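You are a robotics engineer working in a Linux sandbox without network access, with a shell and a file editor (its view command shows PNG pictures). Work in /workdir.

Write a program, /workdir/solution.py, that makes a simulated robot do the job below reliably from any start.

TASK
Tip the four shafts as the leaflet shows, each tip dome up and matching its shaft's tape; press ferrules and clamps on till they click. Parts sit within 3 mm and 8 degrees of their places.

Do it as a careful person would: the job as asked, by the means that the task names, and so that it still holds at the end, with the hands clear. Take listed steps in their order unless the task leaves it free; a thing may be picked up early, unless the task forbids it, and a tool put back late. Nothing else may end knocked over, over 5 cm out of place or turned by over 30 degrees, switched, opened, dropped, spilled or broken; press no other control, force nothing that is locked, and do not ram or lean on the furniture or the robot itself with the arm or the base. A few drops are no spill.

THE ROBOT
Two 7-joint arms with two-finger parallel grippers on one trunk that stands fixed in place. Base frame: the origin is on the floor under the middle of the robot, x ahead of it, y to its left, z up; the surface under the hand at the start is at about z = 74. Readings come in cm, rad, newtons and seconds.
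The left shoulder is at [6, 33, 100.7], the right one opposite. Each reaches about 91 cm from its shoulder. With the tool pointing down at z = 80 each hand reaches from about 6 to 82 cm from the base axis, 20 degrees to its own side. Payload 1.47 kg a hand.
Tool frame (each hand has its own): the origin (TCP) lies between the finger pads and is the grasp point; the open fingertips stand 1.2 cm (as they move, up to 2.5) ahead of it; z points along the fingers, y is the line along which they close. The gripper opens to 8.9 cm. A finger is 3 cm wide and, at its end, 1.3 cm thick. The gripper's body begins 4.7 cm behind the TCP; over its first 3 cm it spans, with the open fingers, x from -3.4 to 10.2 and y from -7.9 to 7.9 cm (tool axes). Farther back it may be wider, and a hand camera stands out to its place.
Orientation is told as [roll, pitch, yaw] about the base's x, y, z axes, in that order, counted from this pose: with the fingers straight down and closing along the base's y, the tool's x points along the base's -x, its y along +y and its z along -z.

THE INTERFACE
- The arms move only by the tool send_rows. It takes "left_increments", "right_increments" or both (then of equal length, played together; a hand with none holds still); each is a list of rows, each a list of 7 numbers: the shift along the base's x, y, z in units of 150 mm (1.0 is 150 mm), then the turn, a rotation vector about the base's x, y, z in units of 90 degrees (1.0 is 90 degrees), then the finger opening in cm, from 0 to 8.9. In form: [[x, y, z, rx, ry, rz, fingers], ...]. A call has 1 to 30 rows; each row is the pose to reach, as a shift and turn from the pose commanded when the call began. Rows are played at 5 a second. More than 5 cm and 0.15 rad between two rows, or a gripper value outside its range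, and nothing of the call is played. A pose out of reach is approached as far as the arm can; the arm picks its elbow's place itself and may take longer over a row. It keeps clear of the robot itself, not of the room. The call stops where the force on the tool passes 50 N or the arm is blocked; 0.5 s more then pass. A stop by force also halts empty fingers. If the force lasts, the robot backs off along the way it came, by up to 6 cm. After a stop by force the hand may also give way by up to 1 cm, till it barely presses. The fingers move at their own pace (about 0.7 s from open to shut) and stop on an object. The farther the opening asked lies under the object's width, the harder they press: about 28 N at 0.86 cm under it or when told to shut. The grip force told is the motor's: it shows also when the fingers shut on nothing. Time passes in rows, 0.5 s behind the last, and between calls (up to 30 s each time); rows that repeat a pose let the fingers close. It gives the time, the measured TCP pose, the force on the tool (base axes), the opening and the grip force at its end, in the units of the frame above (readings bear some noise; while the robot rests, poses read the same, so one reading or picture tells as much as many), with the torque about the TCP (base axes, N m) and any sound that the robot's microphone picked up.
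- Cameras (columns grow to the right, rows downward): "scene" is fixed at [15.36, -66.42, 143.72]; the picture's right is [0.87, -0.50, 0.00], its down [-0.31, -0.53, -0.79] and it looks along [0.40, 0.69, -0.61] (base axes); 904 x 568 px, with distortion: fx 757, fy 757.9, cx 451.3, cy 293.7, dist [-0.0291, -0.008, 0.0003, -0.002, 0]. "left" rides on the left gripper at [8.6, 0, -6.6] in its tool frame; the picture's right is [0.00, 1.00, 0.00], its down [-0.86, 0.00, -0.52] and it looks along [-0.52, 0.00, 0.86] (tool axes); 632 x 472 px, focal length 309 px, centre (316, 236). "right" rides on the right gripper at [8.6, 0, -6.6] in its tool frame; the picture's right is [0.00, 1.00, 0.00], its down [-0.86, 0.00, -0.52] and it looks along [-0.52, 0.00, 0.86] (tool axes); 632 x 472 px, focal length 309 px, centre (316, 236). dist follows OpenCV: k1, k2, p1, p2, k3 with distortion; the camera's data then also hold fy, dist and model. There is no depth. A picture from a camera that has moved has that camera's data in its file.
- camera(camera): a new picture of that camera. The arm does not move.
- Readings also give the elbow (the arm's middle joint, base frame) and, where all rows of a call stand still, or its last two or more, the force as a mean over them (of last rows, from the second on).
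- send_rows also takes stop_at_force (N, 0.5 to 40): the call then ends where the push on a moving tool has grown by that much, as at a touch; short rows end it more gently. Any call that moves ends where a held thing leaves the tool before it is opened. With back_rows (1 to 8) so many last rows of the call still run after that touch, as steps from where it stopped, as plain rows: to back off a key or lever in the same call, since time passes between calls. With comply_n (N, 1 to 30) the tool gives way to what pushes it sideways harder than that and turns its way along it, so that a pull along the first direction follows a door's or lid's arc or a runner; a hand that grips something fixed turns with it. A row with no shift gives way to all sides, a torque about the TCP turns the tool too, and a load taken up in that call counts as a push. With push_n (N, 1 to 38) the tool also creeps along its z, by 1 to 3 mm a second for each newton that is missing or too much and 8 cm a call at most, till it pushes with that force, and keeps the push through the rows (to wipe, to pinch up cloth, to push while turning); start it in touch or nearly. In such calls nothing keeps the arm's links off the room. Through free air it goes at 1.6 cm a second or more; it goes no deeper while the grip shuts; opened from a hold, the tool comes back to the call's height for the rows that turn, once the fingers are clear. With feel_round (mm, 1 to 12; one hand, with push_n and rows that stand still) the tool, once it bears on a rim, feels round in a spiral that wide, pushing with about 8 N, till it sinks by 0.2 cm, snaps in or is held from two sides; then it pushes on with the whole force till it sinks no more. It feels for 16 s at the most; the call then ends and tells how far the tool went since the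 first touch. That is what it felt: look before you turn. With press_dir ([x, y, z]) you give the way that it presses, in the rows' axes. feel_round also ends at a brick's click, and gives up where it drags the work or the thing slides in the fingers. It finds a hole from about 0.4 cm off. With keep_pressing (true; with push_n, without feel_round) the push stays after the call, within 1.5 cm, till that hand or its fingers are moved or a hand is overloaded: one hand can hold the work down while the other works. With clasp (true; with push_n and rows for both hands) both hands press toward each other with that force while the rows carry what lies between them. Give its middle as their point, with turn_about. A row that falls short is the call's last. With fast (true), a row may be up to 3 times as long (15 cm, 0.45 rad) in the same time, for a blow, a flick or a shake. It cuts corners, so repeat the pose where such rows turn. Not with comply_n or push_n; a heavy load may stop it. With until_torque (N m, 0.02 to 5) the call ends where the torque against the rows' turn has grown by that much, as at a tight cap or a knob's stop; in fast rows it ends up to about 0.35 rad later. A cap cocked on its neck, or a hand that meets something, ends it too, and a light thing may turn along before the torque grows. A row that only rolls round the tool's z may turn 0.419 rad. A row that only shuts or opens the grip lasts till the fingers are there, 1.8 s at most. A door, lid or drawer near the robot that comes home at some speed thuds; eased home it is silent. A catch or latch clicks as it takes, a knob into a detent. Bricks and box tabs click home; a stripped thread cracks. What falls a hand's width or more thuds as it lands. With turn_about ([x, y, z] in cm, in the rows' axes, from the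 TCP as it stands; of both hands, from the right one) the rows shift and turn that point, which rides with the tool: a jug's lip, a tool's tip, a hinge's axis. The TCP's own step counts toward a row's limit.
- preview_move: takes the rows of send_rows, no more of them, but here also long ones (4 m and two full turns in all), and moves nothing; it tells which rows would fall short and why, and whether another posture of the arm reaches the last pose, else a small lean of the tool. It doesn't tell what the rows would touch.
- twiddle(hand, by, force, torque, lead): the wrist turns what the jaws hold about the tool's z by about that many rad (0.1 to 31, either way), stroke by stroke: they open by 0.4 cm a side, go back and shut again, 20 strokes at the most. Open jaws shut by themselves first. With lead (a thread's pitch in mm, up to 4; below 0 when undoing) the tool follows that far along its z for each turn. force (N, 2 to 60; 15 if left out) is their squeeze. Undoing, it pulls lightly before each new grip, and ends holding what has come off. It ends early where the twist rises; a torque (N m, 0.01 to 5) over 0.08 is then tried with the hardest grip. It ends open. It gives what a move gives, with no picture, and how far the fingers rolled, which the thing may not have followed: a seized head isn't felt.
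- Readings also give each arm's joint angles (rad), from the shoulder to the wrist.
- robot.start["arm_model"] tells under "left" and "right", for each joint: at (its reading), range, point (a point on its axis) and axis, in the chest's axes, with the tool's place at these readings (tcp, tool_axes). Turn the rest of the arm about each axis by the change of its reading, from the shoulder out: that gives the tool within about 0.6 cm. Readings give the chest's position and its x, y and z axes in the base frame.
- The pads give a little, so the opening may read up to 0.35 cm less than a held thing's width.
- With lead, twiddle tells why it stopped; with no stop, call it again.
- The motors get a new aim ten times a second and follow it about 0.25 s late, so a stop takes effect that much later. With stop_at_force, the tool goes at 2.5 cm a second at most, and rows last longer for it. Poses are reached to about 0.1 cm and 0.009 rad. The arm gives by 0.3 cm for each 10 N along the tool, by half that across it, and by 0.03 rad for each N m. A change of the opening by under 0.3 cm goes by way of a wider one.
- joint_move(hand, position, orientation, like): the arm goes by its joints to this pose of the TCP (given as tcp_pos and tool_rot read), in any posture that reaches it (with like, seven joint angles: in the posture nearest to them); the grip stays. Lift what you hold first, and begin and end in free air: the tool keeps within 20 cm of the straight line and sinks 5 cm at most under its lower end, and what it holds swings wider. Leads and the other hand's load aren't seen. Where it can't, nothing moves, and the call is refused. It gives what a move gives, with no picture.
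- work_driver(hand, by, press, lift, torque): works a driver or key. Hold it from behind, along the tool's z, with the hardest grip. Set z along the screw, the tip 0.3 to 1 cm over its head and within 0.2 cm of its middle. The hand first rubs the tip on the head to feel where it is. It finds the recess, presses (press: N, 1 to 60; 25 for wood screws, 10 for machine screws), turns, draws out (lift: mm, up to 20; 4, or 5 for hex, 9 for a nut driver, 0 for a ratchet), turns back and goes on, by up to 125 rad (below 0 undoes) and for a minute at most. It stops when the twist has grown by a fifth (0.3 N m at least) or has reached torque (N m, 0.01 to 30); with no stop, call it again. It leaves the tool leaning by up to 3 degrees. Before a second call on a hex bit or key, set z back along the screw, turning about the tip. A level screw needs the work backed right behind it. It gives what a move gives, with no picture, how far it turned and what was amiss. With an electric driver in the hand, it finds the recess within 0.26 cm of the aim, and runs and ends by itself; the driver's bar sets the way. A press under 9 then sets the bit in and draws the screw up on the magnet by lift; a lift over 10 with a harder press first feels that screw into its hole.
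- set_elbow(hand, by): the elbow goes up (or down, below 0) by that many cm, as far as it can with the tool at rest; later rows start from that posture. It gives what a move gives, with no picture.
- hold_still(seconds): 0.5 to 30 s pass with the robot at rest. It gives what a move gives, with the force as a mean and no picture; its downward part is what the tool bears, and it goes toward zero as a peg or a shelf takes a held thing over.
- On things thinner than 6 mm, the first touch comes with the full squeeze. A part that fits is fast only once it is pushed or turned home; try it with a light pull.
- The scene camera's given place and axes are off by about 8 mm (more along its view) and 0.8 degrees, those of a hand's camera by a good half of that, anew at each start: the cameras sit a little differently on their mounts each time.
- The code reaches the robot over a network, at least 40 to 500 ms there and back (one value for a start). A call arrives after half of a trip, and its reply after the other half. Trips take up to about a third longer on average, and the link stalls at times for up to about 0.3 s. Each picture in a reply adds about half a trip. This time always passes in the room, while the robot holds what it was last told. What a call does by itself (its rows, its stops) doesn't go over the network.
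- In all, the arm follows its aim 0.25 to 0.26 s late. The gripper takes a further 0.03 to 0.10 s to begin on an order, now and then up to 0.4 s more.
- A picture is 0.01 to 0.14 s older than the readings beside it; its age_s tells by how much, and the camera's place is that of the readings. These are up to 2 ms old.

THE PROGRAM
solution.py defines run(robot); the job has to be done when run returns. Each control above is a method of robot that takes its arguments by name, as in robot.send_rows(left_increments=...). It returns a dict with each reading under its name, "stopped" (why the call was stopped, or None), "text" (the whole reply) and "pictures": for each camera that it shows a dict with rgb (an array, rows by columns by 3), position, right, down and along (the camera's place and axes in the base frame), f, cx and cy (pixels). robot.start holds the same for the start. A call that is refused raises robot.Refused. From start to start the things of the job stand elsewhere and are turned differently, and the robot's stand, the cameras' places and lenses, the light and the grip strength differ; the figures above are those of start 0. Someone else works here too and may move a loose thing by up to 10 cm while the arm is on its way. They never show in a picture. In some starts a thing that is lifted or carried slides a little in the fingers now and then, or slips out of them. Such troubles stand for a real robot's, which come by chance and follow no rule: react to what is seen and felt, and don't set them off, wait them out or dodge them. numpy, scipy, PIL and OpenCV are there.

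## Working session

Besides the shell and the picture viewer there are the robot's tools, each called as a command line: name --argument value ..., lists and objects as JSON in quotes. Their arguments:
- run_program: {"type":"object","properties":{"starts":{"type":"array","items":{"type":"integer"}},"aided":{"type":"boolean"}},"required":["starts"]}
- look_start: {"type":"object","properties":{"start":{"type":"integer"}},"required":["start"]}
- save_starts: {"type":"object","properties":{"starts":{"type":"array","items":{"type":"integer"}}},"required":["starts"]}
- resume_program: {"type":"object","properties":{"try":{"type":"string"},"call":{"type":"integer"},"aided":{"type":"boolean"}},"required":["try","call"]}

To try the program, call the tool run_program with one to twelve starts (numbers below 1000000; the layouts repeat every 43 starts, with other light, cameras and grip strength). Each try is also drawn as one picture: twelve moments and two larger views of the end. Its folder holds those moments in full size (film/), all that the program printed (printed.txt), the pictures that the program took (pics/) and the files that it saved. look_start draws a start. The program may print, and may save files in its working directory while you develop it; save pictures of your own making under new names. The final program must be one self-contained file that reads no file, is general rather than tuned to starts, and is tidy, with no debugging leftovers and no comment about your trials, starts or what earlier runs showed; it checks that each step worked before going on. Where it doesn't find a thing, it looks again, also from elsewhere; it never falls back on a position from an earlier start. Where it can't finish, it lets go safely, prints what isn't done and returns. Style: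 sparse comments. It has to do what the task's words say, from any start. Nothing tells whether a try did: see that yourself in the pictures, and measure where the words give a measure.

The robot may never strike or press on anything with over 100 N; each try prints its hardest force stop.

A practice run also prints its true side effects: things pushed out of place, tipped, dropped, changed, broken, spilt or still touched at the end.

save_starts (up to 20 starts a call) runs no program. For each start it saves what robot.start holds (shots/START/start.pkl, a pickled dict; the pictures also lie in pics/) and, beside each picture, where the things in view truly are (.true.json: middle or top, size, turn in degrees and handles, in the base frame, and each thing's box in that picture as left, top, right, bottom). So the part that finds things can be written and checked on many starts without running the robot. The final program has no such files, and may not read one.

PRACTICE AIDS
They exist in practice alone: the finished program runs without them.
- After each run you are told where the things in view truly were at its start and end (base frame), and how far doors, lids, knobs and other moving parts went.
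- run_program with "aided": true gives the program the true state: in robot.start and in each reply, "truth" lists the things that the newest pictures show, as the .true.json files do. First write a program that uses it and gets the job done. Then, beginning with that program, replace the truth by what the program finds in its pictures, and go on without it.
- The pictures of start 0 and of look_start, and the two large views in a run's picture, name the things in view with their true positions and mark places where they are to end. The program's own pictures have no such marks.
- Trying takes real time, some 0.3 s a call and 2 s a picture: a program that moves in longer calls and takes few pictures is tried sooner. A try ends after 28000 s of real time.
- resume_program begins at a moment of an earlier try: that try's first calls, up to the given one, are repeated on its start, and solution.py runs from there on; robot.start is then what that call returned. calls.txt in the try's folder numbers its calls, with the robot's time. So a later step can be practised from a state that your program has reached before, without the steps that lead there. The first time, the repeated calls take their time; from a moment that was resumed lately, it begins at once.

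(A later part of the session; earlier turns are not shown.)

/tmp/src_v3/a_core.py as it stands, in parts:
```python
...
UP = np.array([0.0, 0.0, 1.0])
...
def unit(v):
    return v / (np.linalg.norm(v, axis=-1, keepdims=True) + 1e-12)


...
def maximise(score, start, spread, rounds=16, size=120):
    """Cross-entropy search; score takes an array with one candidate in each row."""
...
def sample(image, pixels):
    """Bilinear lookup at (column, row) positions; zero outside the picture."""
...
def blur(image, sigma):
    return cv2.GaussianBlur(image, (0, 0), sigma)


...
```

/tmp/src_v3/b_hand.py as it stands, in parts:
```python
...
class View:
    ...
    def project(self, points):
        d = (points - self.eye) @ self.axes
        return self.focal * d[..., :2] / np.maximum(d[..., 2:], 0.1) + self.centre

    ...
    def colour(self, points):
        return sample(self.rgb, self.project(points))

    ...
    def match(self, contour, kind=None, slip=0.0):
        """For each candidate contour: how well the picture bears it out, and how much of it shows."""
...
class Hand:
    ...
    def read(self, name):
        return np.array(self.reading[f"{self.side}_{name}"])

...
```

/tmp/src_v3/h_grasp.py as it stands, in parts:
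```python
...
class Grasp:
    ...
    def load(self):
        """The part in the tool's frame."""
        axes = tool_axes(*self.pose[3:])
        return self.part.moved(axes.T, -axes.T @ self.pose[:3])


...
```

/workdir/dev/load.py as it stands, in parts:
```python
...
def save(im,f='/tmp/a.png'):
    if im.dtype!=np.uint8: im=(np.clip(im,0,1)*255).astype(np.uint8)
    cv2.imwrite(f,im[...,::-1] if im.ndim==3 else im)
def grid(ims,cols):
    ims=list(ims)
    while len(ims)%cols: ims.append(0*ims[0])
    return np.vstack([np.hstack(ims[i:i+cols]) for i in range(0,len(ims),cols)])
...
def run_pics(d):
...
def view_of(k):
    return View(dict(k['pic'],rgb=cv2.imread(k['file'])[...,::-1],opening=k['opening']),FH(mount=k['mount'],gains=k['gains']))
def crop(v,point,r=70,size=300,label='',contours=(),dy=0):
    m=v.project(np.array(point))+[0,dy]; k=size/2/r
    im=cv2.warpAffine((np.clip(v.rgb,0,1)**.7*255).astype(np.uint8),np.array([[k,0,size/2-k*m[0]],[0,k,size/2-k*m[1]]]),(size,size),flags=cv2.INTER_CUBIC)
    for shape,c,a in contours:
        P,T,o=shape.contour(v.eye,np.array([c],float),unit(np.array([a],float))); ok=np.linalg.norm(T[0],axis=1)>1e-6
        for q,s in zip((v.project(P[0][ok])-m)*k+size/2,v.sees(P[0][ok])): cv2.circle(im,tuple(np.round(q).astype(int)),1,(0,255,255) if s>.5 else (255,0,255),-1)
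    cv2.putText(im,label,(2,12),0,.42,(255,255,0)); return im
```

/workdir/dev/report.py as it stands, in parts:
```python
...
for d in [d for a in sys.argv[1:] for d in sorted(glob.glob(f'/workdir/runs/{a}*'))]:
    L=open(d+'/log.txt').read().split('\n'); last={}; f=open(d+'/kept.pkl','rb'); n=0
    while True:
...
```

```bash
cd /workdir; cat > /tmp/dome1.py <<'E'
exec(open('/workdir/dev/load.py').read())
import re
C=[]
for d in sorted(glob.glob('/workdir/runs/019_*')):
    K=run_pics(d)
    for l in open(d+'/log.txt'):
        if l.startswith('DOME'):
            w=l.replace('[',' ').replace(']',' ').split()
            C.append(dict(run=d.split('start')[1],n=int(w[1]),kind=w[2],c=np.array(list(map(float,w[3:6]))),up=int(w[6])<90,val=float(w[7]),k=K[int(w[1])]))
pickle.dump(C,open('/tmp/domes.pkl','wb'))
for name,up in (('dn',False),('up',True)):
    ims=[]
    for c in C:
        if c['up']==up:
            v=view_of(c['k']); ims.append(crop(v,c['c'],r=26,size=220,label=f"{c['run']}/{c['n']} {c['val']}"))
    save(grid(ims,7),f'/tmp/{name}.png')
E
OMP_NUM_THREADS=1 python3 /tmp/dome1.py
```

```text
(no output)
```

View /tmp/dn.png

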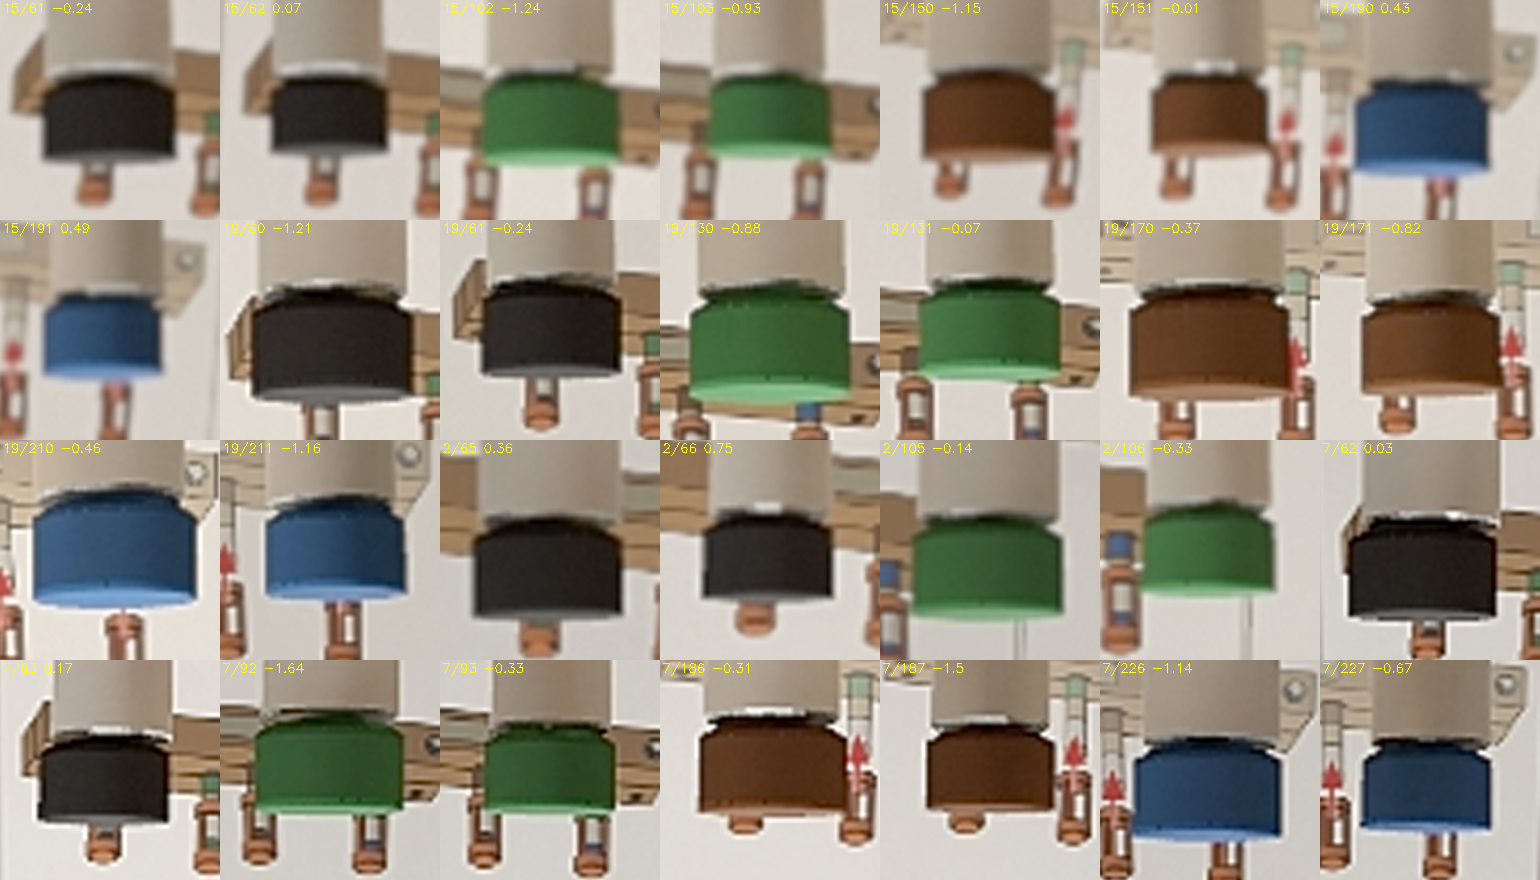

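View /tmp/up.png

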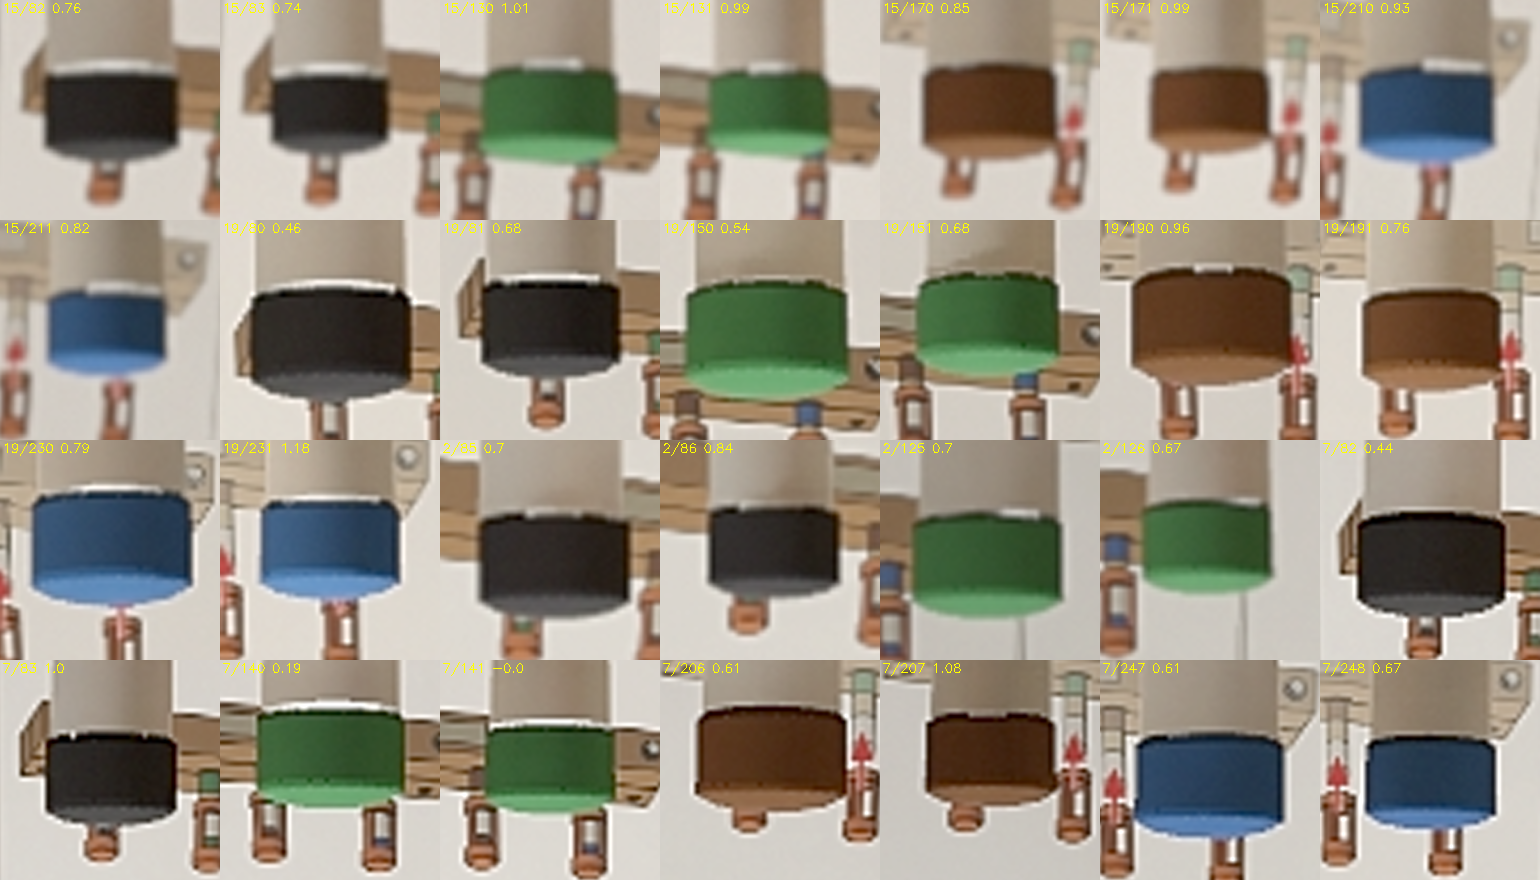

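```bash
cd /workdir; cat > /tmp/dome2.py <<'E'
exec(open('/workdir/dev/load.py').read())
C=pickle.load(open('/tmp/domes.pkl','rb'))
def profile(eye, centre, axis, H=0.34, D=0.18, R=0.675):
    sight=unit(centre-eye); beside=unit(np.cross(axis,sight)); toward=np.cross(axis,beside)
    if toward@sight>0: toward=-toward
    t=np.linspace(-0.95,0.95,21)[:,None]; back=R*np.sqrt(1-t**2)*toward
    curves=[(R*t*beside+H*axis+back,0),(R*t*beside-H*axis+back,-1*(sight@axis<0)),(R*t*beside+(H+D*(1-t**2))*axis,1)]
    if sight@axis>0: curves.append((R*t*beside-H*axis-back,-1))
    P=[];T=[];O=[]
    for c,o in curves:
        P.append((c[1:]+c[:-1])/2); T.append(c[1:]-c[:-1]); O.append(np.full(20,o))
    for s in (1,-1):
        c=s*R*beside+H*np.linspace(-1,1,9)[:,None]*axis
        P.append((c[1:]+c[:-1])/2); T.append(c[1:]-c[:-1]); O.append(np.full(8,-s))
    return np.vstack(P),np.vstack(T),np.concatenate(O),beside
def fit(v,c,axis,kind,sg,**kw):
    P,T,O,b=profile(v.eye,c,axis,**kw)
    def pts(x): return c+(1+x[:,2,None,None])*(P+x[:,3,None,None]*np.cross(np.cross(b,axis),P))+(x[:,:1]*b+x[:,1:2]*axis)[:,None]
    def score(x):
        a,w=v.match((pts(x),T,sg*O),kind); return a/w-2*x[:,2]**2-0.5*x[:,3]**2
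    x,s=max((maximise(score,[0,z,0,0],[.06,.06,.02,.02],10) for z in (-.1,.1)),key=lambda f:f[1])
    return s,x,pts(x[None])[0]
if __name__=='__main__':
  for kindon,sg in ((0,0),(1,1),(1,-1)):
    r={0:[],1:[]}
    for c in C:
        v=c.get('v') or view_of(c['k']); c['v']=v
        a,b=(fit(v,c['c'],s*UP,c['kind'] if kindon else None,sg) for s in (1,-1))
        r[c['up']].append(a[0]-b[0]); c['fit']=(a,b)
    print(kindon,sg); print(' dn',np.array(r[0])*10); print(' up',np.array(r[1])*10)
    if not kindon:
        ims=[]
        for c in C[::5]:
            for f in c['fit']:
                v=c['v']; im=crop(v,c['c'],r=26,size=220,label=f"{c['up']} {f[0]:.2f}")
                for q in (v.project(f[2])-v.project(c['c']))*110/26+110: cv2.circle(im,tuple(np.round(q).astype(int)),1,(0,255,255),-1)
                ims.append(im)
        save(grid(ims,6))
E
OMP_NUM_THREADS=1 python3 /tmp/dome2.py
```

```text
0 0
 dn [-0.36 -0.33 -0.29 -0.28 -0.32 -0.18 -0.06 -0.07 -0.22 -0.4   0.17 -0.27 -0.25 -0.33  0.03 -0.11 -0.35 -0.42 -0.26 -0.34 -0.41 -0.35 -0.61 -0.59 -0.47 -0.54 -0.48 -0.33]
 up [-0.16 -0.13  0.25  0.19  0.18  0.14  0.24  0.15  0.05  0.2   0.19  0.17  0.33  0.2   0.36  0.45  0.18  0.29  0.45  0.34  0.22  0.14  0.37  0.35  0.46  0.53  0.52  0.56]
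1 1
 dn [-0.36 -0.38 -0.61 -0.61 -0.57 -0.44 -0.3  -0.27 -0.32 -0.42 -0.22  0.15 -0.48 -0.33 -0.18 -0.31 -0.41 -0.5  -0.54 -0.75 -0.43 -0.38 -0.7  -0.93 -0.62 -0.75 -0.62 -0.41]
 up [-0.45 -0.46 -0.22 -0.32 -0.08 -0.05 -0.02 -0.08 -0.22 -0.17 -0.36 -0.45  0.05 -0.12 -0.05 -0.03 -0.06 -0.03 -0.17 -0.25 -0.1  -0.13 -0.4  -0.38 -0.01  0.06  0.03  0.05]
1 -1
 dn [-0.34 -0.19  0.09  0.12 -0.01  0.17  0.3   0.32 -0.16 -0.34  0.38  0.12  0.1  -0.16  0.31  0.16 -0.33 -0.41  0.05  0.06 -0.33 -0.35 -0.36 -0.11 -0.3  -0.22 -0.38 -0.14]
 up [0.34 0.25 0.8  0.66 0.62 0.64 0.74 0.63 0.42 0.64 0.84 0.83 0.78 0.64 0.94 1.02 0.51 0.61 1.09 1.   0.6  0.54 1.17 0.95 1.   1.03 1.23 1.25]
```

View /tmp/a.png

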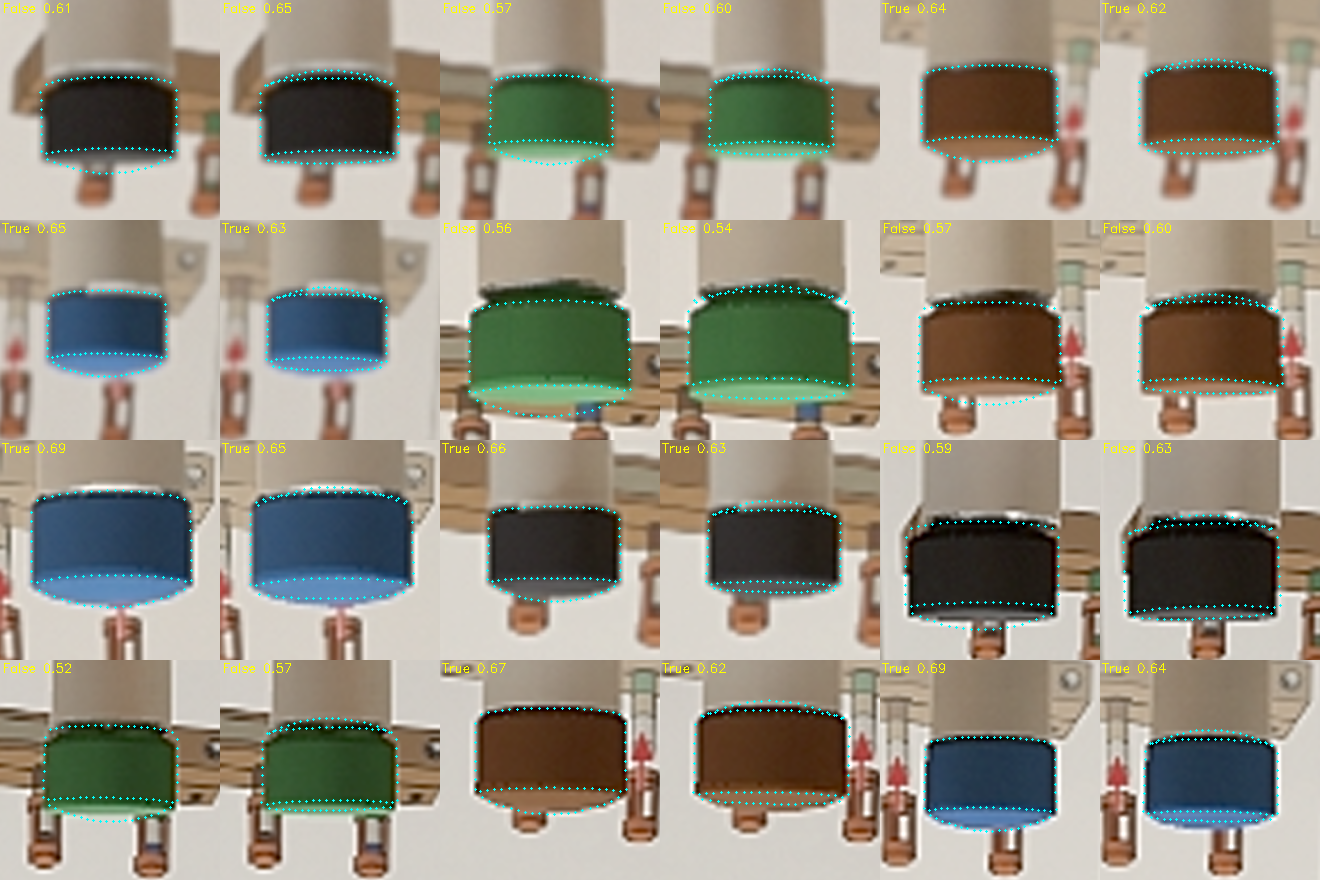

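```bash
cd /workdir; cat > /tmp/dome3.py <<'E'
exec(open('/workdir/dev/load.py').read())
C=pickle.load(open('/tmp/domes.pkl','rb'))
PAR=dict(H=.34,D=.18,R=.675,P=0.5,g=1.0,cap=0.1)
def misfit(view, centre, axis, H,D,R,P,g,cap):
    sight=unit(centre-view.eye); beside=unit(np.cross(axis,sight)); rise=-sight@axis
    x,z=np.meshgrid(np.arange(-1,1.01,.04),np.arange(-.9,.91,.04))
    patch=view.colour(centre+x[...,None]*beside+z[...,None]*axis)**g
    inner=((abs(x)<.86)&(abs(z)<.7))
    back=cv2.inpaint((255*patch.clip(0,1)).astype(np.uint8),inner.astype(np.uint8),2,cv2.INPAINT_NS)[inner]/255
    x,z,I=x[inner],z[inner],patch[inner]
    def render(p,way):
        dx,dz,sc,lean,soft=p.T[:,:,None]
        u=(x-dx+lean*z)/(1+sc); w=way*(z-dz-lean*x)/(1+sc)
        def step(d): return 1/(1+np.exp(np.clip(-d/(0.025*np.exp(soft)),-30,30)))
        q=np.maximum(1-(u/R)**2,0); arc=np.sqrt(q); e=way*rise*R
        side=step(R-abs(u))
        rimA=H-e*arc; rimB=-H-e*arc
        top=H+np.maximum(D*q**P,abs(e)*arc); bot=-H-abs(e)*arc
        a,b,c,d=step(top-w),step(rimA-w),step(rimB-w),step(bot-w)
        masks=np.stack([a-b,b-c,c-d],-1)*side[...,None]
        T=np.concatenate([masks,masks[...,1:2]*u[...,None]],-1)
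        Y=I-back*(1-masks.sum(-1,keepdims=True))
        Tt=T.transpose(0,2,1)
        co=np.linalg.solve(Tt@T+1e-2*np.eye(4),Tt@Y)
        return T@co-Y,co
    out=[]
    for way in (1,-1):
        def score(p): return -np.sqrt((render(p,way)[0]**2).sum(-1)+1e-4).clip(0,cap).mean(1)*(1+20*p[:,2]**2+5*p[:,3]**2)
        p,s=maximise(score,[0,0,0,0,0],[.06,.1,.02,.02,.2],10,70)
        r,co=render(p[None],way); im=patch.copy(); im[inner]=I+r[0]
        out.append((-s,p,im,co[0]))
    return out,patch
def ev(show=False,**kw):
    r={0:[],1:[]}; ims=[]; ps=[]
    for i,c in enumerate(C):
        v=c.get('v') or view_of(c['k']); c['v']=v
        (a,b),patch=misfit(v,c['c']+.05*UP,UP,**{**PAR,**kw}); r[c['up']].append(np.log(b[0]/a[0])); ps.append([*(a if c['up'] else b)[1],(a if c['up'] else b)[0]*10])
        if i%5==0: ims+=[cv2.resize(m[::-1].clip(0,1)**.7,None,fx=4,fy=4,interpolation=cv2.INTER_NEAREST) for m in (patch,a[2],b[2])]
    print(kw,'dn max %.2f mean %.2f | up min %.2f mean %.2f'%(max(r[0]),np.mean(r[0]),min(r[1]),np.mean(r[1])),np.mean(ps,0),np.std(ps,0),flush=True)
    if show: print(np.array(r[0]));print(np.array(r[1])); save(grid(ims,6))
if __name__=='__main__':
    t=time.time(); ev(True); print(time.time()-t)
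E
OMP_NUM_THREADS=1 python3 /tmp/dome3.py
```

```text
{} dn max -0.03 mean -0.13 | up min -0.18 mean -0.02 [-0.01  0.01  0.01  0.   -0.53  0.45] [0.03 0.1  0.02 0.02 0.39 0.04]
[-0.13 -0.15 -0.2  -0.28 -0.14 -0.18 -0.13 -0.22 -0.08 -0.12 -0.13 -0.13 -0.05 -0.14 -0.09 -0.13 -0.06 -0.12 -0.13 -0.25 -0.03 -0.07 -0.11 -0.07 -0.14 -0.13 -0.14 -0.15]
[-0.13 -0.13  0.06  0.08 -0.1  -0.01 -0.01 -0.    0.01  0.01 -0.06  0.   -0.05 -0.1  -0.    0.04 -0.05  0.03 -0.04  0.05 -0.18 -0.03  0.02  0.   -0.02  0.03 -0.09 -0.03]
25.383498668670654
```

View /tmp/a.png

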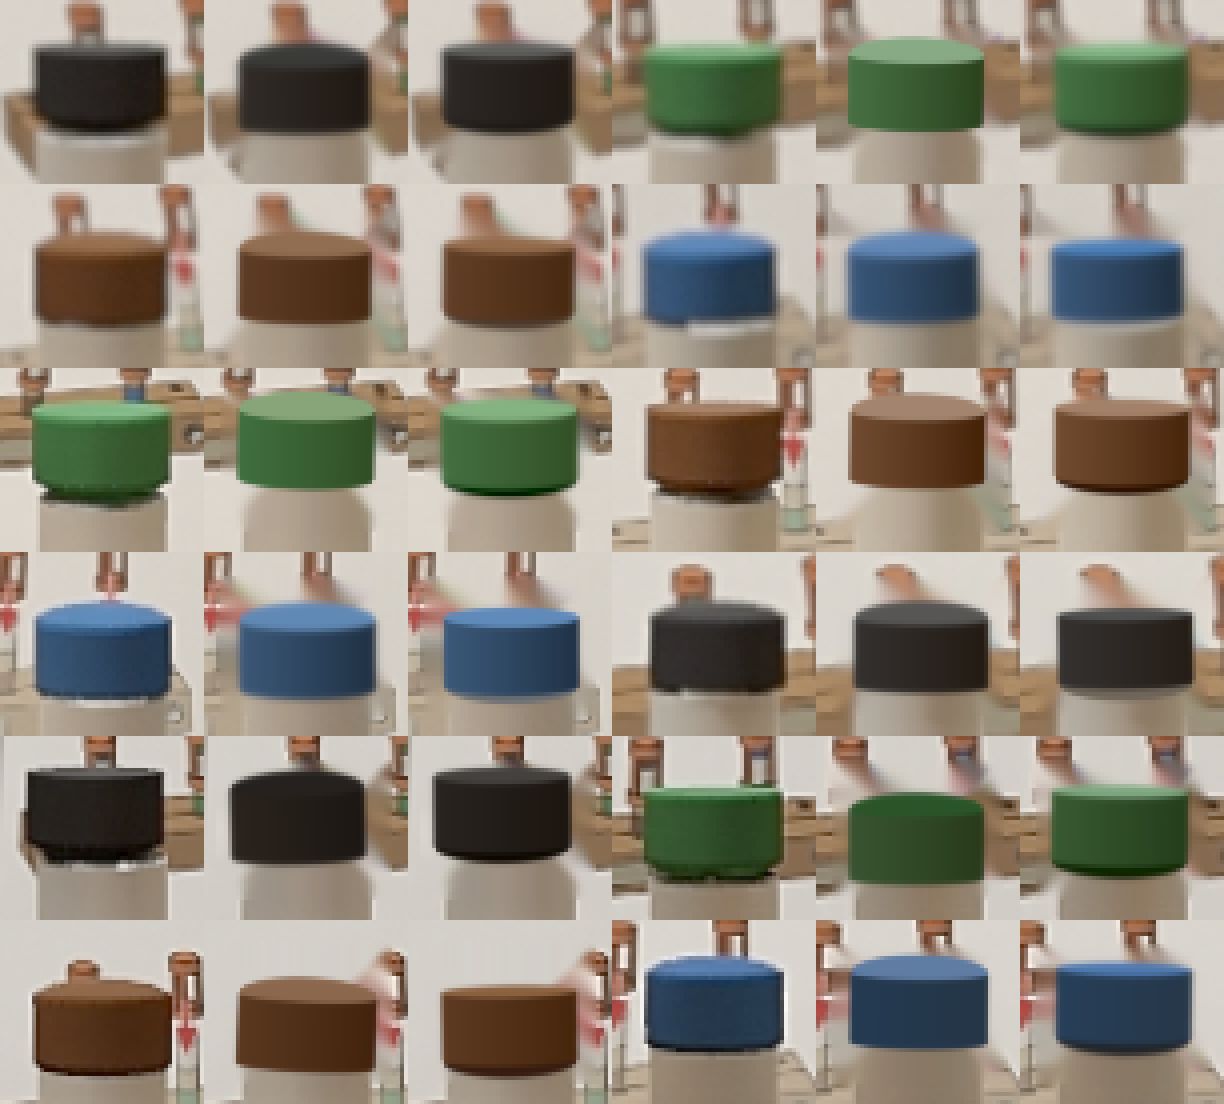

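```bash
cd /workdir; cat > /tmp/dome4.py <<'E'
exec(open('/workdir/dev/load.py').read())
C=pickle.load(open('/tmp/domes.pkl','rb'))
PAR=dict(kmax=2.2,win=9,floor=.08,lo=.5,hi=.62)
def cover(view, centre, axis,kmax,win,floor,lo,hi):
    sight=unit(centre-view.eye); beside=unit(np.cross(axis,sight))
    x,z=np.meshgrid(np.arange(-1,1.01,.02),np.arange(-.8,.81,.02))
    patch=view.colour(centre+x[...,None]*beside+z[...,None]*axis)
    own=np.median(patch[(abs(x)<.45)&(abs(z)<.15)],0)
    k=np.clip(patch@own/(own@own),0.3,kmax)
    d=np.linalg.norm(patch-k[...,None]*own,axis=-1).astype(np.float32)
    al=np.clip(1.25-1.5*d/np.maximum(cv2.dilate(d,np.ones((win,win))),floor),0,1)
    return x,z,patch,al,k
def skew(x,z,al,lo,hi,**kw):
    mid=al[abs(z[:,0])<.15].mean(0); xs=x[0]
    cx=xs[np.convolve(mid-.5,np.ones(67),'same').argmax()]
    a=al.copy(); m=len(a)//2
    a[m:]=np.minimum.accumulate(a[m:],0); a[:m]=np.minimum.accumulate(a[:m][::-1],0)[::-1]
    c=(a*z).sum(0)/(a.sum(0)+1e-6); t=xs-cx
    return np.median(c[abs(t)<.3])-np.mean([np.median(c[(s*t>lo)&(s*t<hi)]) for s in (1,-1)]),a
def ev(show=False,**kw):
    r={0:[],1:[]}; ims={0:[],1:[]}
    for i,c in enumerate(C):
        v=c.get('v') or view_of(c['k']); c['v']=v
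        P={**PAR,**kw}; x,z,patch,al,k=cover(v,c['c']+.05*UP,UP,**P); s,a=skew(x,z,al,**P)
        r[c['up']].append(s*100)
        ims[c['up']]+=[cv2.resize(m[::-1].clip(0,1).astype(np.float32),None,fx=1.5,fy=1.5) for m in (patch**.7,np.dstack([al,a,a]))]
    print(kw,'dn max %.2f mean %.2f | up min %.2f mean %.2f'%(max(r[0]),np.mean(r[0]),min(r[1]),np.mean(r[1])),flush=True)
    if show: print(np.array(r[0]));print(np.array(r[1])); save(grid(ims[0]+ims[1],10))
if __name__=='__main__':
    ev(True)
    for kw in (dict(kmax=1.8),dict(kmax=2.8),dict(win=13),dict(floor=.15),dict(lo=.54,hi=.64),dict(lo=.58,hi=.65)): ev(**kw)
E
OMP_NUM_THREADS=1 python3 /tmp/dome4.py
```

```text
{} dn max -1.33 mean -4.40 | up min -19.64 mean -4.82
[ -3.46  -2.38 -10.27  -5.18  -5.79  -3.45  -5.42  -4.38  -5.89  -3.09  -3.06  -4.06  -6.    -2.67  -8.79  -8.43  -3.4   -3.84  -2.02  -1.33  -2.45  -3.13 -10.07  -3.76  -3.76  -3.18  -2.15  -1.9 ]
[  0.59  -0.63   2.03  -3.14  -1.68   0.38  -5.33  -4.47  -3.87  -2.56  -1.22  -4.72  -9.02  -5.77  -7.89  -4.84  -4.48  -3.82  -5.17  -3.91  -8.07  -7.26 -12.07 -19.64  -6.47  -4.33  -4.99  -2.49]
{'kmax': 1.8} dn max -1.38 mean -4.63 | up min -17.59 mean -5.07
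{'kmax': 2.8} dn max -0.35 mean -4.14 | up min -21.17 mean -4.39
{'win': 13} dn max 3.45 mean -1.14 | up min -26.30 mean 0.04
{'floor': 0.15} dn max -1.49 mean -4.63 | up min -19.61 mean -3.85
{'lo': 0.54, 'hi': 0.64} dn max -0.88 mean -6.74 | up min -12.87 mean -2.65
{'lo': 0.58, 'hi': 0.65} dn max -0.98 mean -9.04 | up min -10.29 mean -2.14
```

View /tmp/a.png

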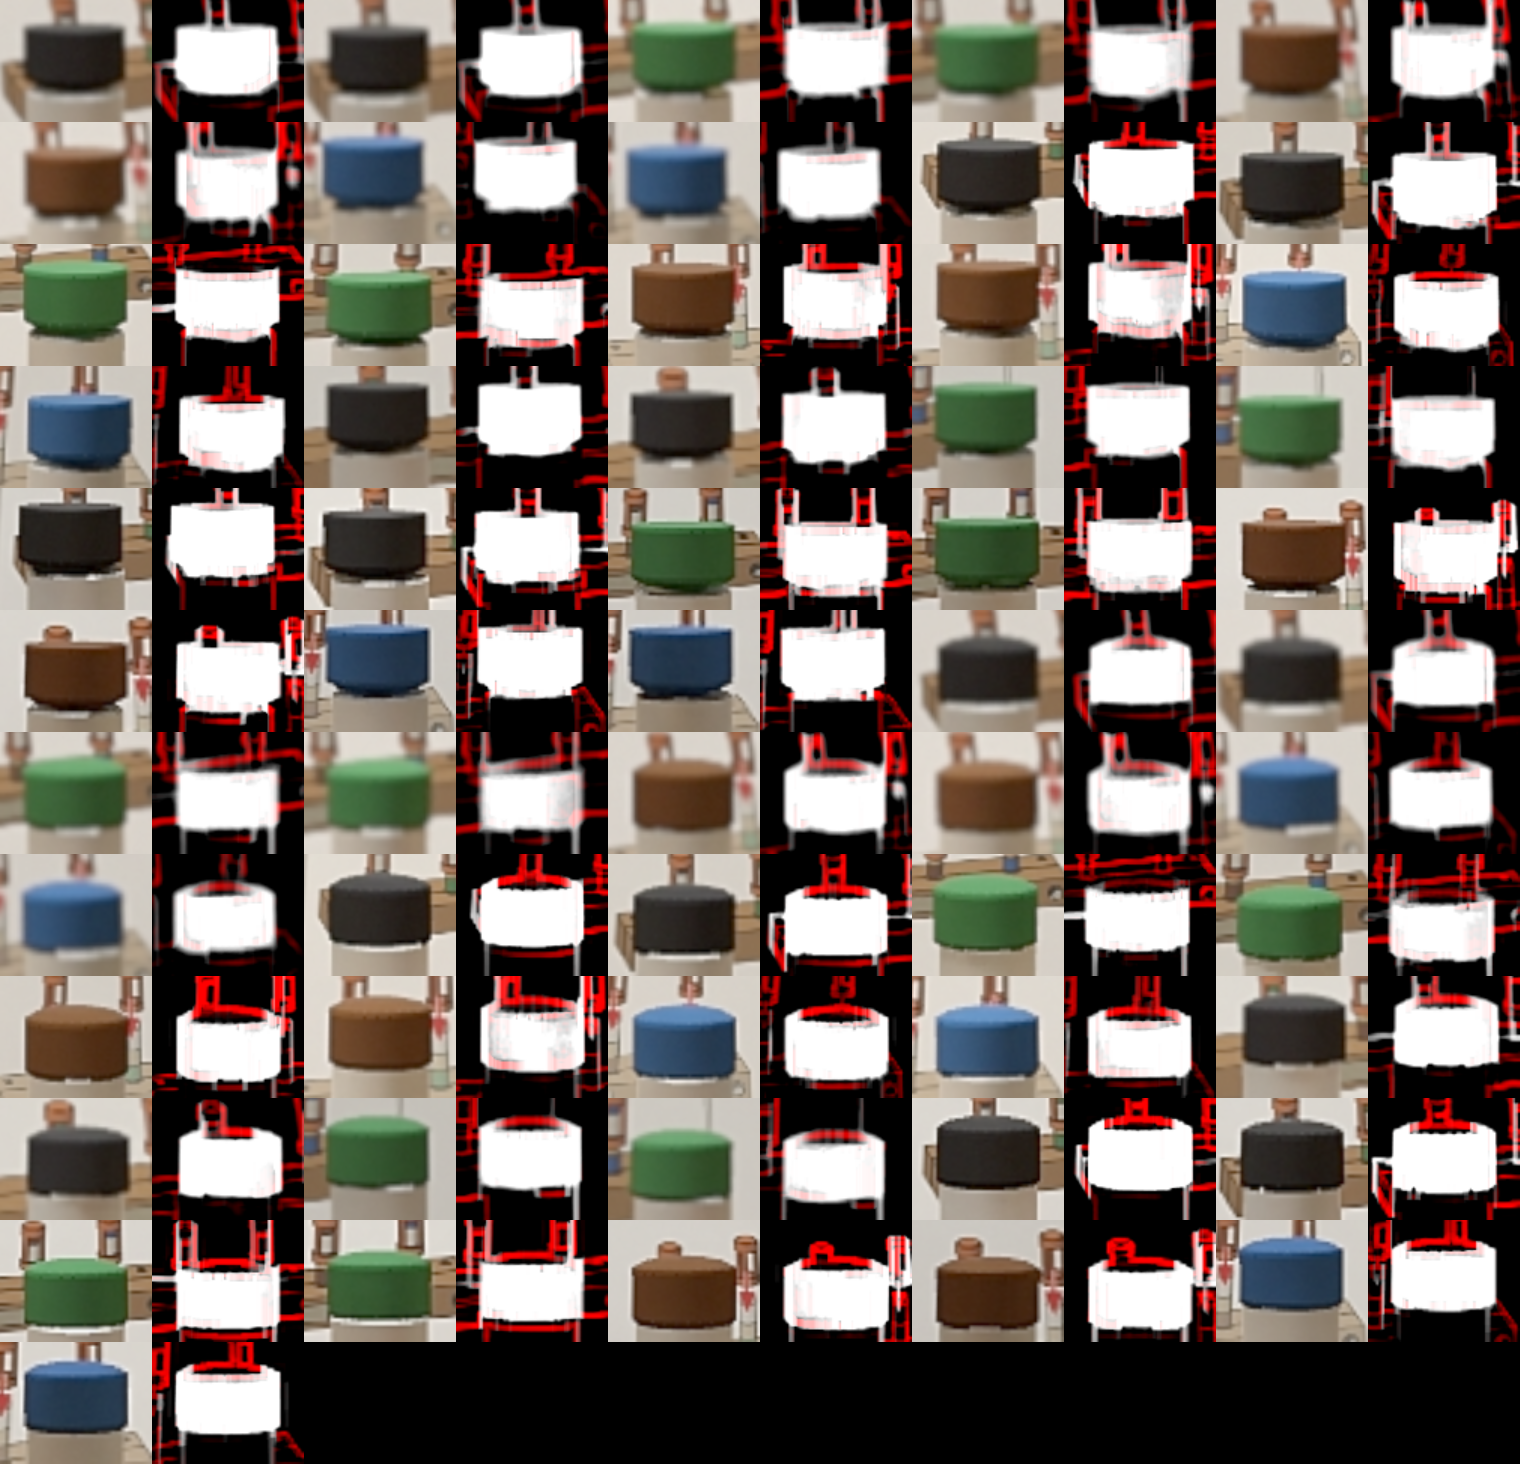

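```bash
cd /workdir; cat > /tmp/dome5.py <<'E'
exec(open('/workdir/dev/load.py').read())
C=pickle.load(open('/tmp/domes.pkl','rb'))
PAR=dict(H=.34,D=.2,P=.7,R=.675,win=7,pw=2,eps=.02,lg=.1,tm=.92,w=(1,1,1))
def prof(view, centre, axis,H,D,P,R,win,pw,eps,lg,tm,w):
    sight=unit(centre-view.eye); beside=unit(np.cross(axis,sight)); e=-sight@axis*R
    x,z=np.meshgrid(np.arange(-1,1.01,.02),np.arange(-.8,.81,.02))
    patch=np.log(view.colour(centre+x[...,None]*beside+z[...,None]*axis)+lg)
    maps=[]
    for ax,ker in ((0,(win,1)),(1,(1,win))):
        g=np.linalg.norm(np.gradient(blur(patch,1),axis=ax),axis=-1)
        maps.append((g/(cv2.dilate(g,np.ones(ker))+eps))**pw)
    t=np.linspace(-tm,tm,25); arc=np.sqrt(1-t*t); dome=H+np.maximum(D*(1-t*t)**P,abs(e)*arc); out=[]
    for way in (1,-1):
        top,bot=(dome,-H-abs(e)*arc) if way>0 else (H+abs(e)*arc,-dome)
        curves=np.stack([np.tile(R*t,3),np.r_[top,np.sign(e)*H-e*arc,bot]],1); sides=np.array([[s*R,h] for s in (1,-1) for h in np.linspace(-.28,.28,6)])
        def at(p,q): return ((q*(1+p[:,None,2:3])+p[:,None,3:4]*q[:,::-1]*[-1,1]+p[:,None,:2])+[1,.8])/.02
        def score(p): return (sample(maps[0],at(p,curves))*np.repeat(w,25)).mean(1)+.5*sample(maps[1],at(p,sides)).mean(1)-20*p[:,2]**2-5*p[:,3]**2
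        p,s=max((maximise(score,[0,dz,0,0],[.08,.08,.015,.02],10) for dz in (-.12,0,.12)),key=lambda f:f[1])
        out.append((s,p,at(p[None],curves)[0]))
    return out,maps
def ev(show=False,**kw):
    r={0:[],1:[]}; ims={0:[],1:[]}; S=[]
    for i,c in enumerate(C):
        v=c.get('v') or view_of(c['k']); c['v']=v
        (a,b),maps=prof(v,c['c']+.05*UP,UP,**{**PAR,**kw}); r[c['up']].append(a[0]-b[0]); f=a if c['up'] else b; S.append([f[0],*f[1]*10])
        im=cv2.resize(np.dstack([maps[0]]*3),None,fx=2,fy=2)
        for q in f[2]: cv2.circle(im,tuple(np.round(2*q+.5).astype(int)),1,(1,0,0),-1)
        ims[c['up']].append(im[::-1])
    print(kw,'dn max %.2f mean %.2f | up min %.2f mean %.2f'%(max(r[0]),np.mean(r[0]),min(r[1]),np.mean(r[1])),np.mean(S,0),flush=True)
    if show: print(np.array(r[0]));print(np.array(r[1])); save(grid(ims[0][::2]+ims[1][::2],7))
if __name__=='__main__':
    ev(True)
    for kw in (dict(pw=4),dict(win=11),dict(D=.17),dict(D=.23),dict(P=1),dict(P=.5),dict(H=.32),dict(H=.36),dict(lg=.3,eps=.01),dict(eps=.005)): ev(**kw)
E
OMP_NUM_THREADS=1 python3 /tmp/dome5.py
```

```text
{} dn max 0.14 mean -0.11 | up min -0.06 mean 0.11 [ 1.03 -0.1   0.12 -0.01  0.05]
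[-0.26 -0.24 -0.14 -0.23 -0.17 -0.26 -0.1  -0.12 -0.05 -0.14  0.14 -0.12 -0.02 -0.05 -0.05 -0.07 -0.07 -0.13 -0.17 -0.18  0.07 -0.09 -0.17 -0.16 -0.06 -0.13 -0.05 -0.03]
[ 0.09  0.13  0.28  0.23  0.06  0.12  0.12  0.2   0.03  0.09  0.11  0.21  0.01  0.03  0.21  0.23 -0.03  0.09  0.11  0.21 -0.06  0.04  0.23  0.21  0.01  0.06  0.02  0.05]
{'pw': 4} dn max 0.17 mean -0.08 | up min -0.04 mean 0.11 [ 0.82 -0.09  0.13 -0.02  0.05]
{'win': 11} dn max 0.18 mean -0.14 | up min -0.05 mean 0.12 [ 1.   -0.09  0.12 -0.01  0.06]
{'D': 0.17} dn max 0.13 mean -0.07 | up min -0.16 mean 0.08 [ 1.02 -0.1   0.17  0.02  0.05]
{'D': 0.23} dn max 0.07 mean -0.14 | up min -0.08 mean 0.09 [ 1.01 -0.1   0.14 -0.04  0.04]
{'P': 1} dn max 0.11 mean -0.11 | up min -0.07 mean 0.11 [ 1.03 -0.1   0.14  0.01  0.05]
{'P': 0.5} dn max 0.13 mean -0.12 | up min -0.09 mean 0.09 [ 1.02 -0.09  0.09 -0.03  0.04]
{'H': 0.32} dn max 0.06 mean -0.11 | up min -0.21 mean -0.01 [ 0.96 -0.1   0.23  0.03  0.06]
{'H': 0.36} dn max 0.07 mean -0.13 | up min -0.03 mean 0.15 [ 1.03 -0.09  0.1  -0.07  0.02]
{'lg': 0.3, 'eps': 0.01} dn max 0.16 mean -0.12 | up min -0.07 mean 0.10 [ 1.05 -0.09  0.1   0.04  0.04]
{'eps': 0.005} dn max 0.15 mean -0.10 | up min -0.08 mean 0.12 [ 1.13 -0.09  0.13 -0.01  0.05]
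```

View /tmp/a.png

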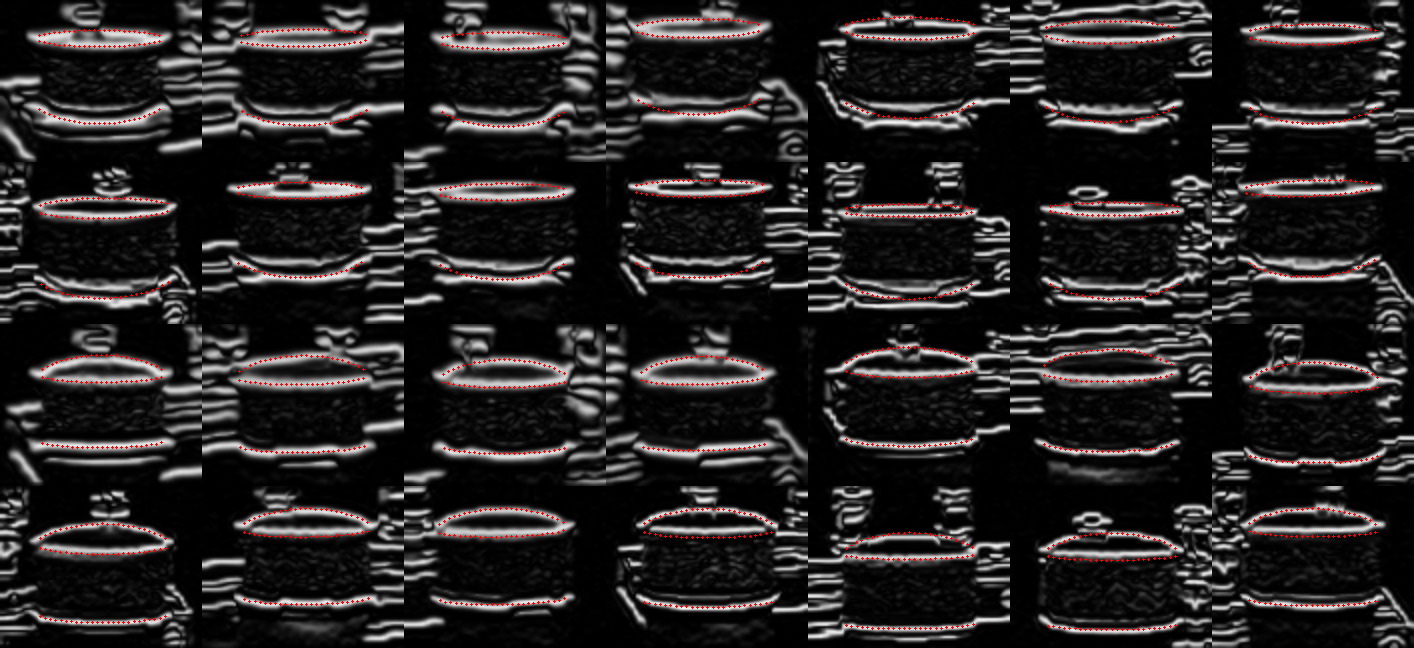

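```bash
cd /workdir; cat > /tmp/dome6.py <<'E'
exec(open('/workdir/dev/load.py').read())
C=pickle.load(open('/tmp/domes.pkl','rb'))
PAR=dict(H=.35,D=.2,D2=.22,P=.8,R=.675,win=9,pw=2,eps=.02,lg=.1,tm=.92,anti=0.,ek=1.)
def prof(view, centre, axis,H,D,D2,P,R,win,pw,eps,lg,tm,anti,ek,free=False):
    sight=unit(centre-view.eye); beside=unit(np.cross(axis,sight))
    e1,e0=(ek*R*unit(view.eye-centre-s*H*axis)@axis for s in (1,-1))
    x,z=np.meshgrid(np.arange(-1,1.01,.02),np.arange(-.8,.81,.02))
    patch=np.log(view.colour(centre+x[...,None]*beside+z[...,None]*axis)+lg)
    maps=[]
    for ax,ker in ((0,(win,1)),(1,(1,win))):
        g=np.linalg.norm(np.gradient(blur(patch,1),axis=ax),axis=-1)
        maps.append((g/(cv2.dilate(g,np.ones(ker))+eps))**pw)
    t=np.linspace(-tm,tm,25); arc=np.sqrt(1-t*t); out=[]
    for way in (1,-1):
        top,bot=(H+D*(1-t*t)**P,-H-e0*arc) if way>0 else (H+e1*arc,-H-D2*(1-t*t)**P)
        curves=np.stack([np.tile(R*t,3),np.r_[top,H-e1*arc,bot]],1); sides=np.array([[s*R,h] for s in (1,-1) for h in np.linspace(-.28,.28,6)])
        def at(p,q):
            if free and len(q)==75: q=q+np.stack([0*p[:,4:5]+np.zeros(75),p[:,4:5]*np.r_[1-t*t,0*t,0*t]+p[:,5:6]*np.r_[0*t,1-t*t,0*t]+p[:,6:7]*np.r_[0*t,0*t,1-t*t]+p[:,7:8]*np.r_[0*t,0*t,1+0*t]],-1)
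            return ((q*(1+p[:,None,2:3])+p[:,None,3:4]*q[...,::-1]*[-1,1]+p[:,None,:2])+[1,.8])/.02
        inner=np.stack([np.tile(R*t[6:-6],2),np.r_[(top+H-e1*arc)[6:-6]/2,bot[6:-6]+.12]],1)
        def score(p): return sample(maps[0],at(p,curves)).mean(1)+.5*sample(maps[1],at(p,sides)).mean(1)-20*p[:,2]**2-5*p[:,3]**2
        p,s=max((maximise(score,[0,dz,0,0]+[0]*4*free,[.08,.08,.015,.02]+[.025]*4*free,10+4*free) for dz in (-.12,0,.12)),key=lambda f:f[1])
        out.append((s,p,at(p[None],curves)[0]))
    return out,maps
def ev(show=False,**kw):
    r={0:[],1:[]}; ims={0:[],1:[]}; S={0:[],1:[]}
    for i,c in enumerate(C):
        v=c.get('v') or view_of(c['k']); c['v']=v
        (a,b),maps=prof(v,c['c']+.05*UP,UP,**{**PAR,**kw}); r[c['up']].append(a[0]-b[0]); f=a if c['up'] else b; S[c['up']].append([f[0],*f[1]*10])
        im=cv2.resize(np.dstack([maps[0]]*3),None,fx=2,fy=2)
        for q in f[2]: cv2.circle(im,tuple(np.round(2*q+.5).astype(int)),1,(1,0,0),-1)
        ims[c['up']].append(im[::-1])
    print(kw,'dn max %.2f mean %.2f | up min %.2f mean %.2f'%(max(r[0]),np.mean(r[0]),min(r[1]),np.mean(r[1])),np.median(S[0],0),np.median(S[1],0),flush=True)
    if kw.get('free'): print(np.std(S[0],0),np.std(S[1],0))
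    if show: print(np.array(r[0]));print(np.array(r[1])); save(grid(ims[0][::2]+ims[1][::2],7))
if __name__=='__main__':
    ev(True); ev(free=True)
E
OMP_NUM_THREADS=1 python3 /tmp/dome6.py
```

```text
{} dn max 0.00 mean -0.20 | up min 0.06 mean 0.26 [ 1.06 -0.09  0.78 -0.06  0.01] [ 1.08 -0.01 -0.69 -0.07 -0.  ]
[-0.19 -0.19 -0.08  0.   -0.27 -0.18 -0.26 -0.16 -0.27 -0.28 -0.12 -0.24 -0.31 -0.21 -0.28 -0.18 -0.29 -0.21 -0.29 -0.27 -0.24 -0.17 -0.11 -0.24 -0.08 -0.2  -0.24 -0.11]
[0.06 0.1  0.26 0.21 0.31 0.3  0.19 0.16 0.19 0.21 0.33 0.3  0.27 0.3  0.37 0.3  0.18 0.28 0.29 0.32 0.24 0.3  0.22 0.25 0.36 0.3  0.31 0.33]
{'free': True} dn max 0.03 mean -0.05 | up min -0.02 mean 0.03 [ 1.13 -0.1   0.56  0.01  0.02 -0.06  0.07  0.02  0.25] [ 1.2  -0.01 -0.65  0.05 -0.01 -0.37 -0.06  0.1   0.02]
[0.05 0.32 0.82 0.19 0.06 0.51 0.16 0.55 0.53] [0.06 0.2  0.79 0.21 0.06 0.15 0.14 0.24 0.17]
```

```bash
cd /workdir; cat > /tmp/dome7.py <<'E'
src=open('/tmp/dome6.py').read().split("if __name__")[0]
src=src.replace("-H-D2*(1-t*t)**P)","-H-np.minimum(D2*(1-t*t)**P2,cut+e0*arc))").replace("ek,free","ek,P2=.8,cut=1,free").replace("sample(maps[0],at(p,curves)).mean(1)","sample(maps[0],at(p,curves)).mean(1)-anti*sample(maps[0],at(p,inner[:13] if way>0 else inner[:1]*0)).mean(1)")
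exec(src)
PAR.update(D=.17)
import sys
L=[{},dict(D2=.26),dict(D2=.35,cut=.14),dict(D2=.35,cut=.17),dict(D2=.3,cut=.15,P2=.6),dict(anti=.2),dict(anti=.2,D2=.35,cut=.15),dict(win=13,D2=.35,cut=.15),dict(pw=3,D2=.35,cut=.15),dict(lg=.03,D2=.35,cut=.15),dict(tm=.96,D2=.35,cut=.15),dict(eps=.01,D2=.35,cut=.15)]
for kw in L[int(sys.argv[1])::2]: ev(**kw)
E
for i in 0 1; do OMP_NUM_THREADS=1 python3 /tmp/dome7.py $i | cut -c1-110 & done; wait
```

```text
{} dn max 0.03 mean -0.19 | up min 0.16 mean 0.31 [ 1.06 -0.09  0.78 -0.06  0.01] [ 1.15 -0.   -0.61 -0.04  0.
{'D2': 0.35, 'cut': 0.14} dn max 0.12 mean -0.16 | up min 0.11 mean 0.33 [ 1.02 -0.1   0.81 -0.07 -0.  ] [ 1.1
{'D2': 0.3, 'cut': 0.15, 'P2': 0.6} dn max 0.14 mean -0.14 | up min 0.12 mean 0.34 [ 1.   -0.1   0.82 -0.08 -0
{'anti': 0.2, 'D2': 0.35, 'cut': 0.15} dn max 0.10 mean -0.20 | up min 0.10 mean 0.34 [ 0.99 -0.09  0.83 -0.07
{'pw': 3, 'D2': 0.35, 'cut': 0.15} dn max 0.11 mean -0.12 | up min 0.11 mean 0.32 [ 0.87 -0.09  0.79 -0.06 -0.
{'tm': 0.96, 'D2': 0.35, 'cut': 0.15} dn max 0.14 mean -0.13 | up min 0.11 mean 0.33 [ 1.   -0.09  0.83 -0.07 
{'D2': 0.26} dn max 0.10 mean -0.14 | up min 0.14 mean 0.33 [ 1.01 -0.09  0.8  -0.04 -0.02] [ 1.15 -0.   -0.61
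{'D2': 0.35, 'cut': 0.17} dn max 0.14 mean -0.10 | up min 0.12 mean 0.35 [ 0.95 -0.09  0.8  -0.06 -0.  ] [ 1.1
{'anti': 0.2} dn max -0.01 mean -0.25 | up min 0.15 mean 0.31 [ 1.05 -0.09  0.79 -0.05  0.01] [ 1.15 -0.   -0.
{'win': 13, 'D2': 0.35, 'cut': 0.15} dn max 0.17 mean -0.13 | up min 0.20 mean 0.35 [ 0.96 -0.09  0.85 -0.08 -
{'lg': 0.03, 'D2': 0.35, 'cut': 0.15} dn max 0.17 mean -0.10 | up min 0.10 mean 0.34 [ 0.99 -0.09  0.82 -0.1  
{'eps': 0.01, 'D2': 0.35, 'cut': 0.15} dn max 0.13 mean -0.14 | up min 0.11 mean 0.35 [ 1.06 -0.09  0.83 -0.07
```

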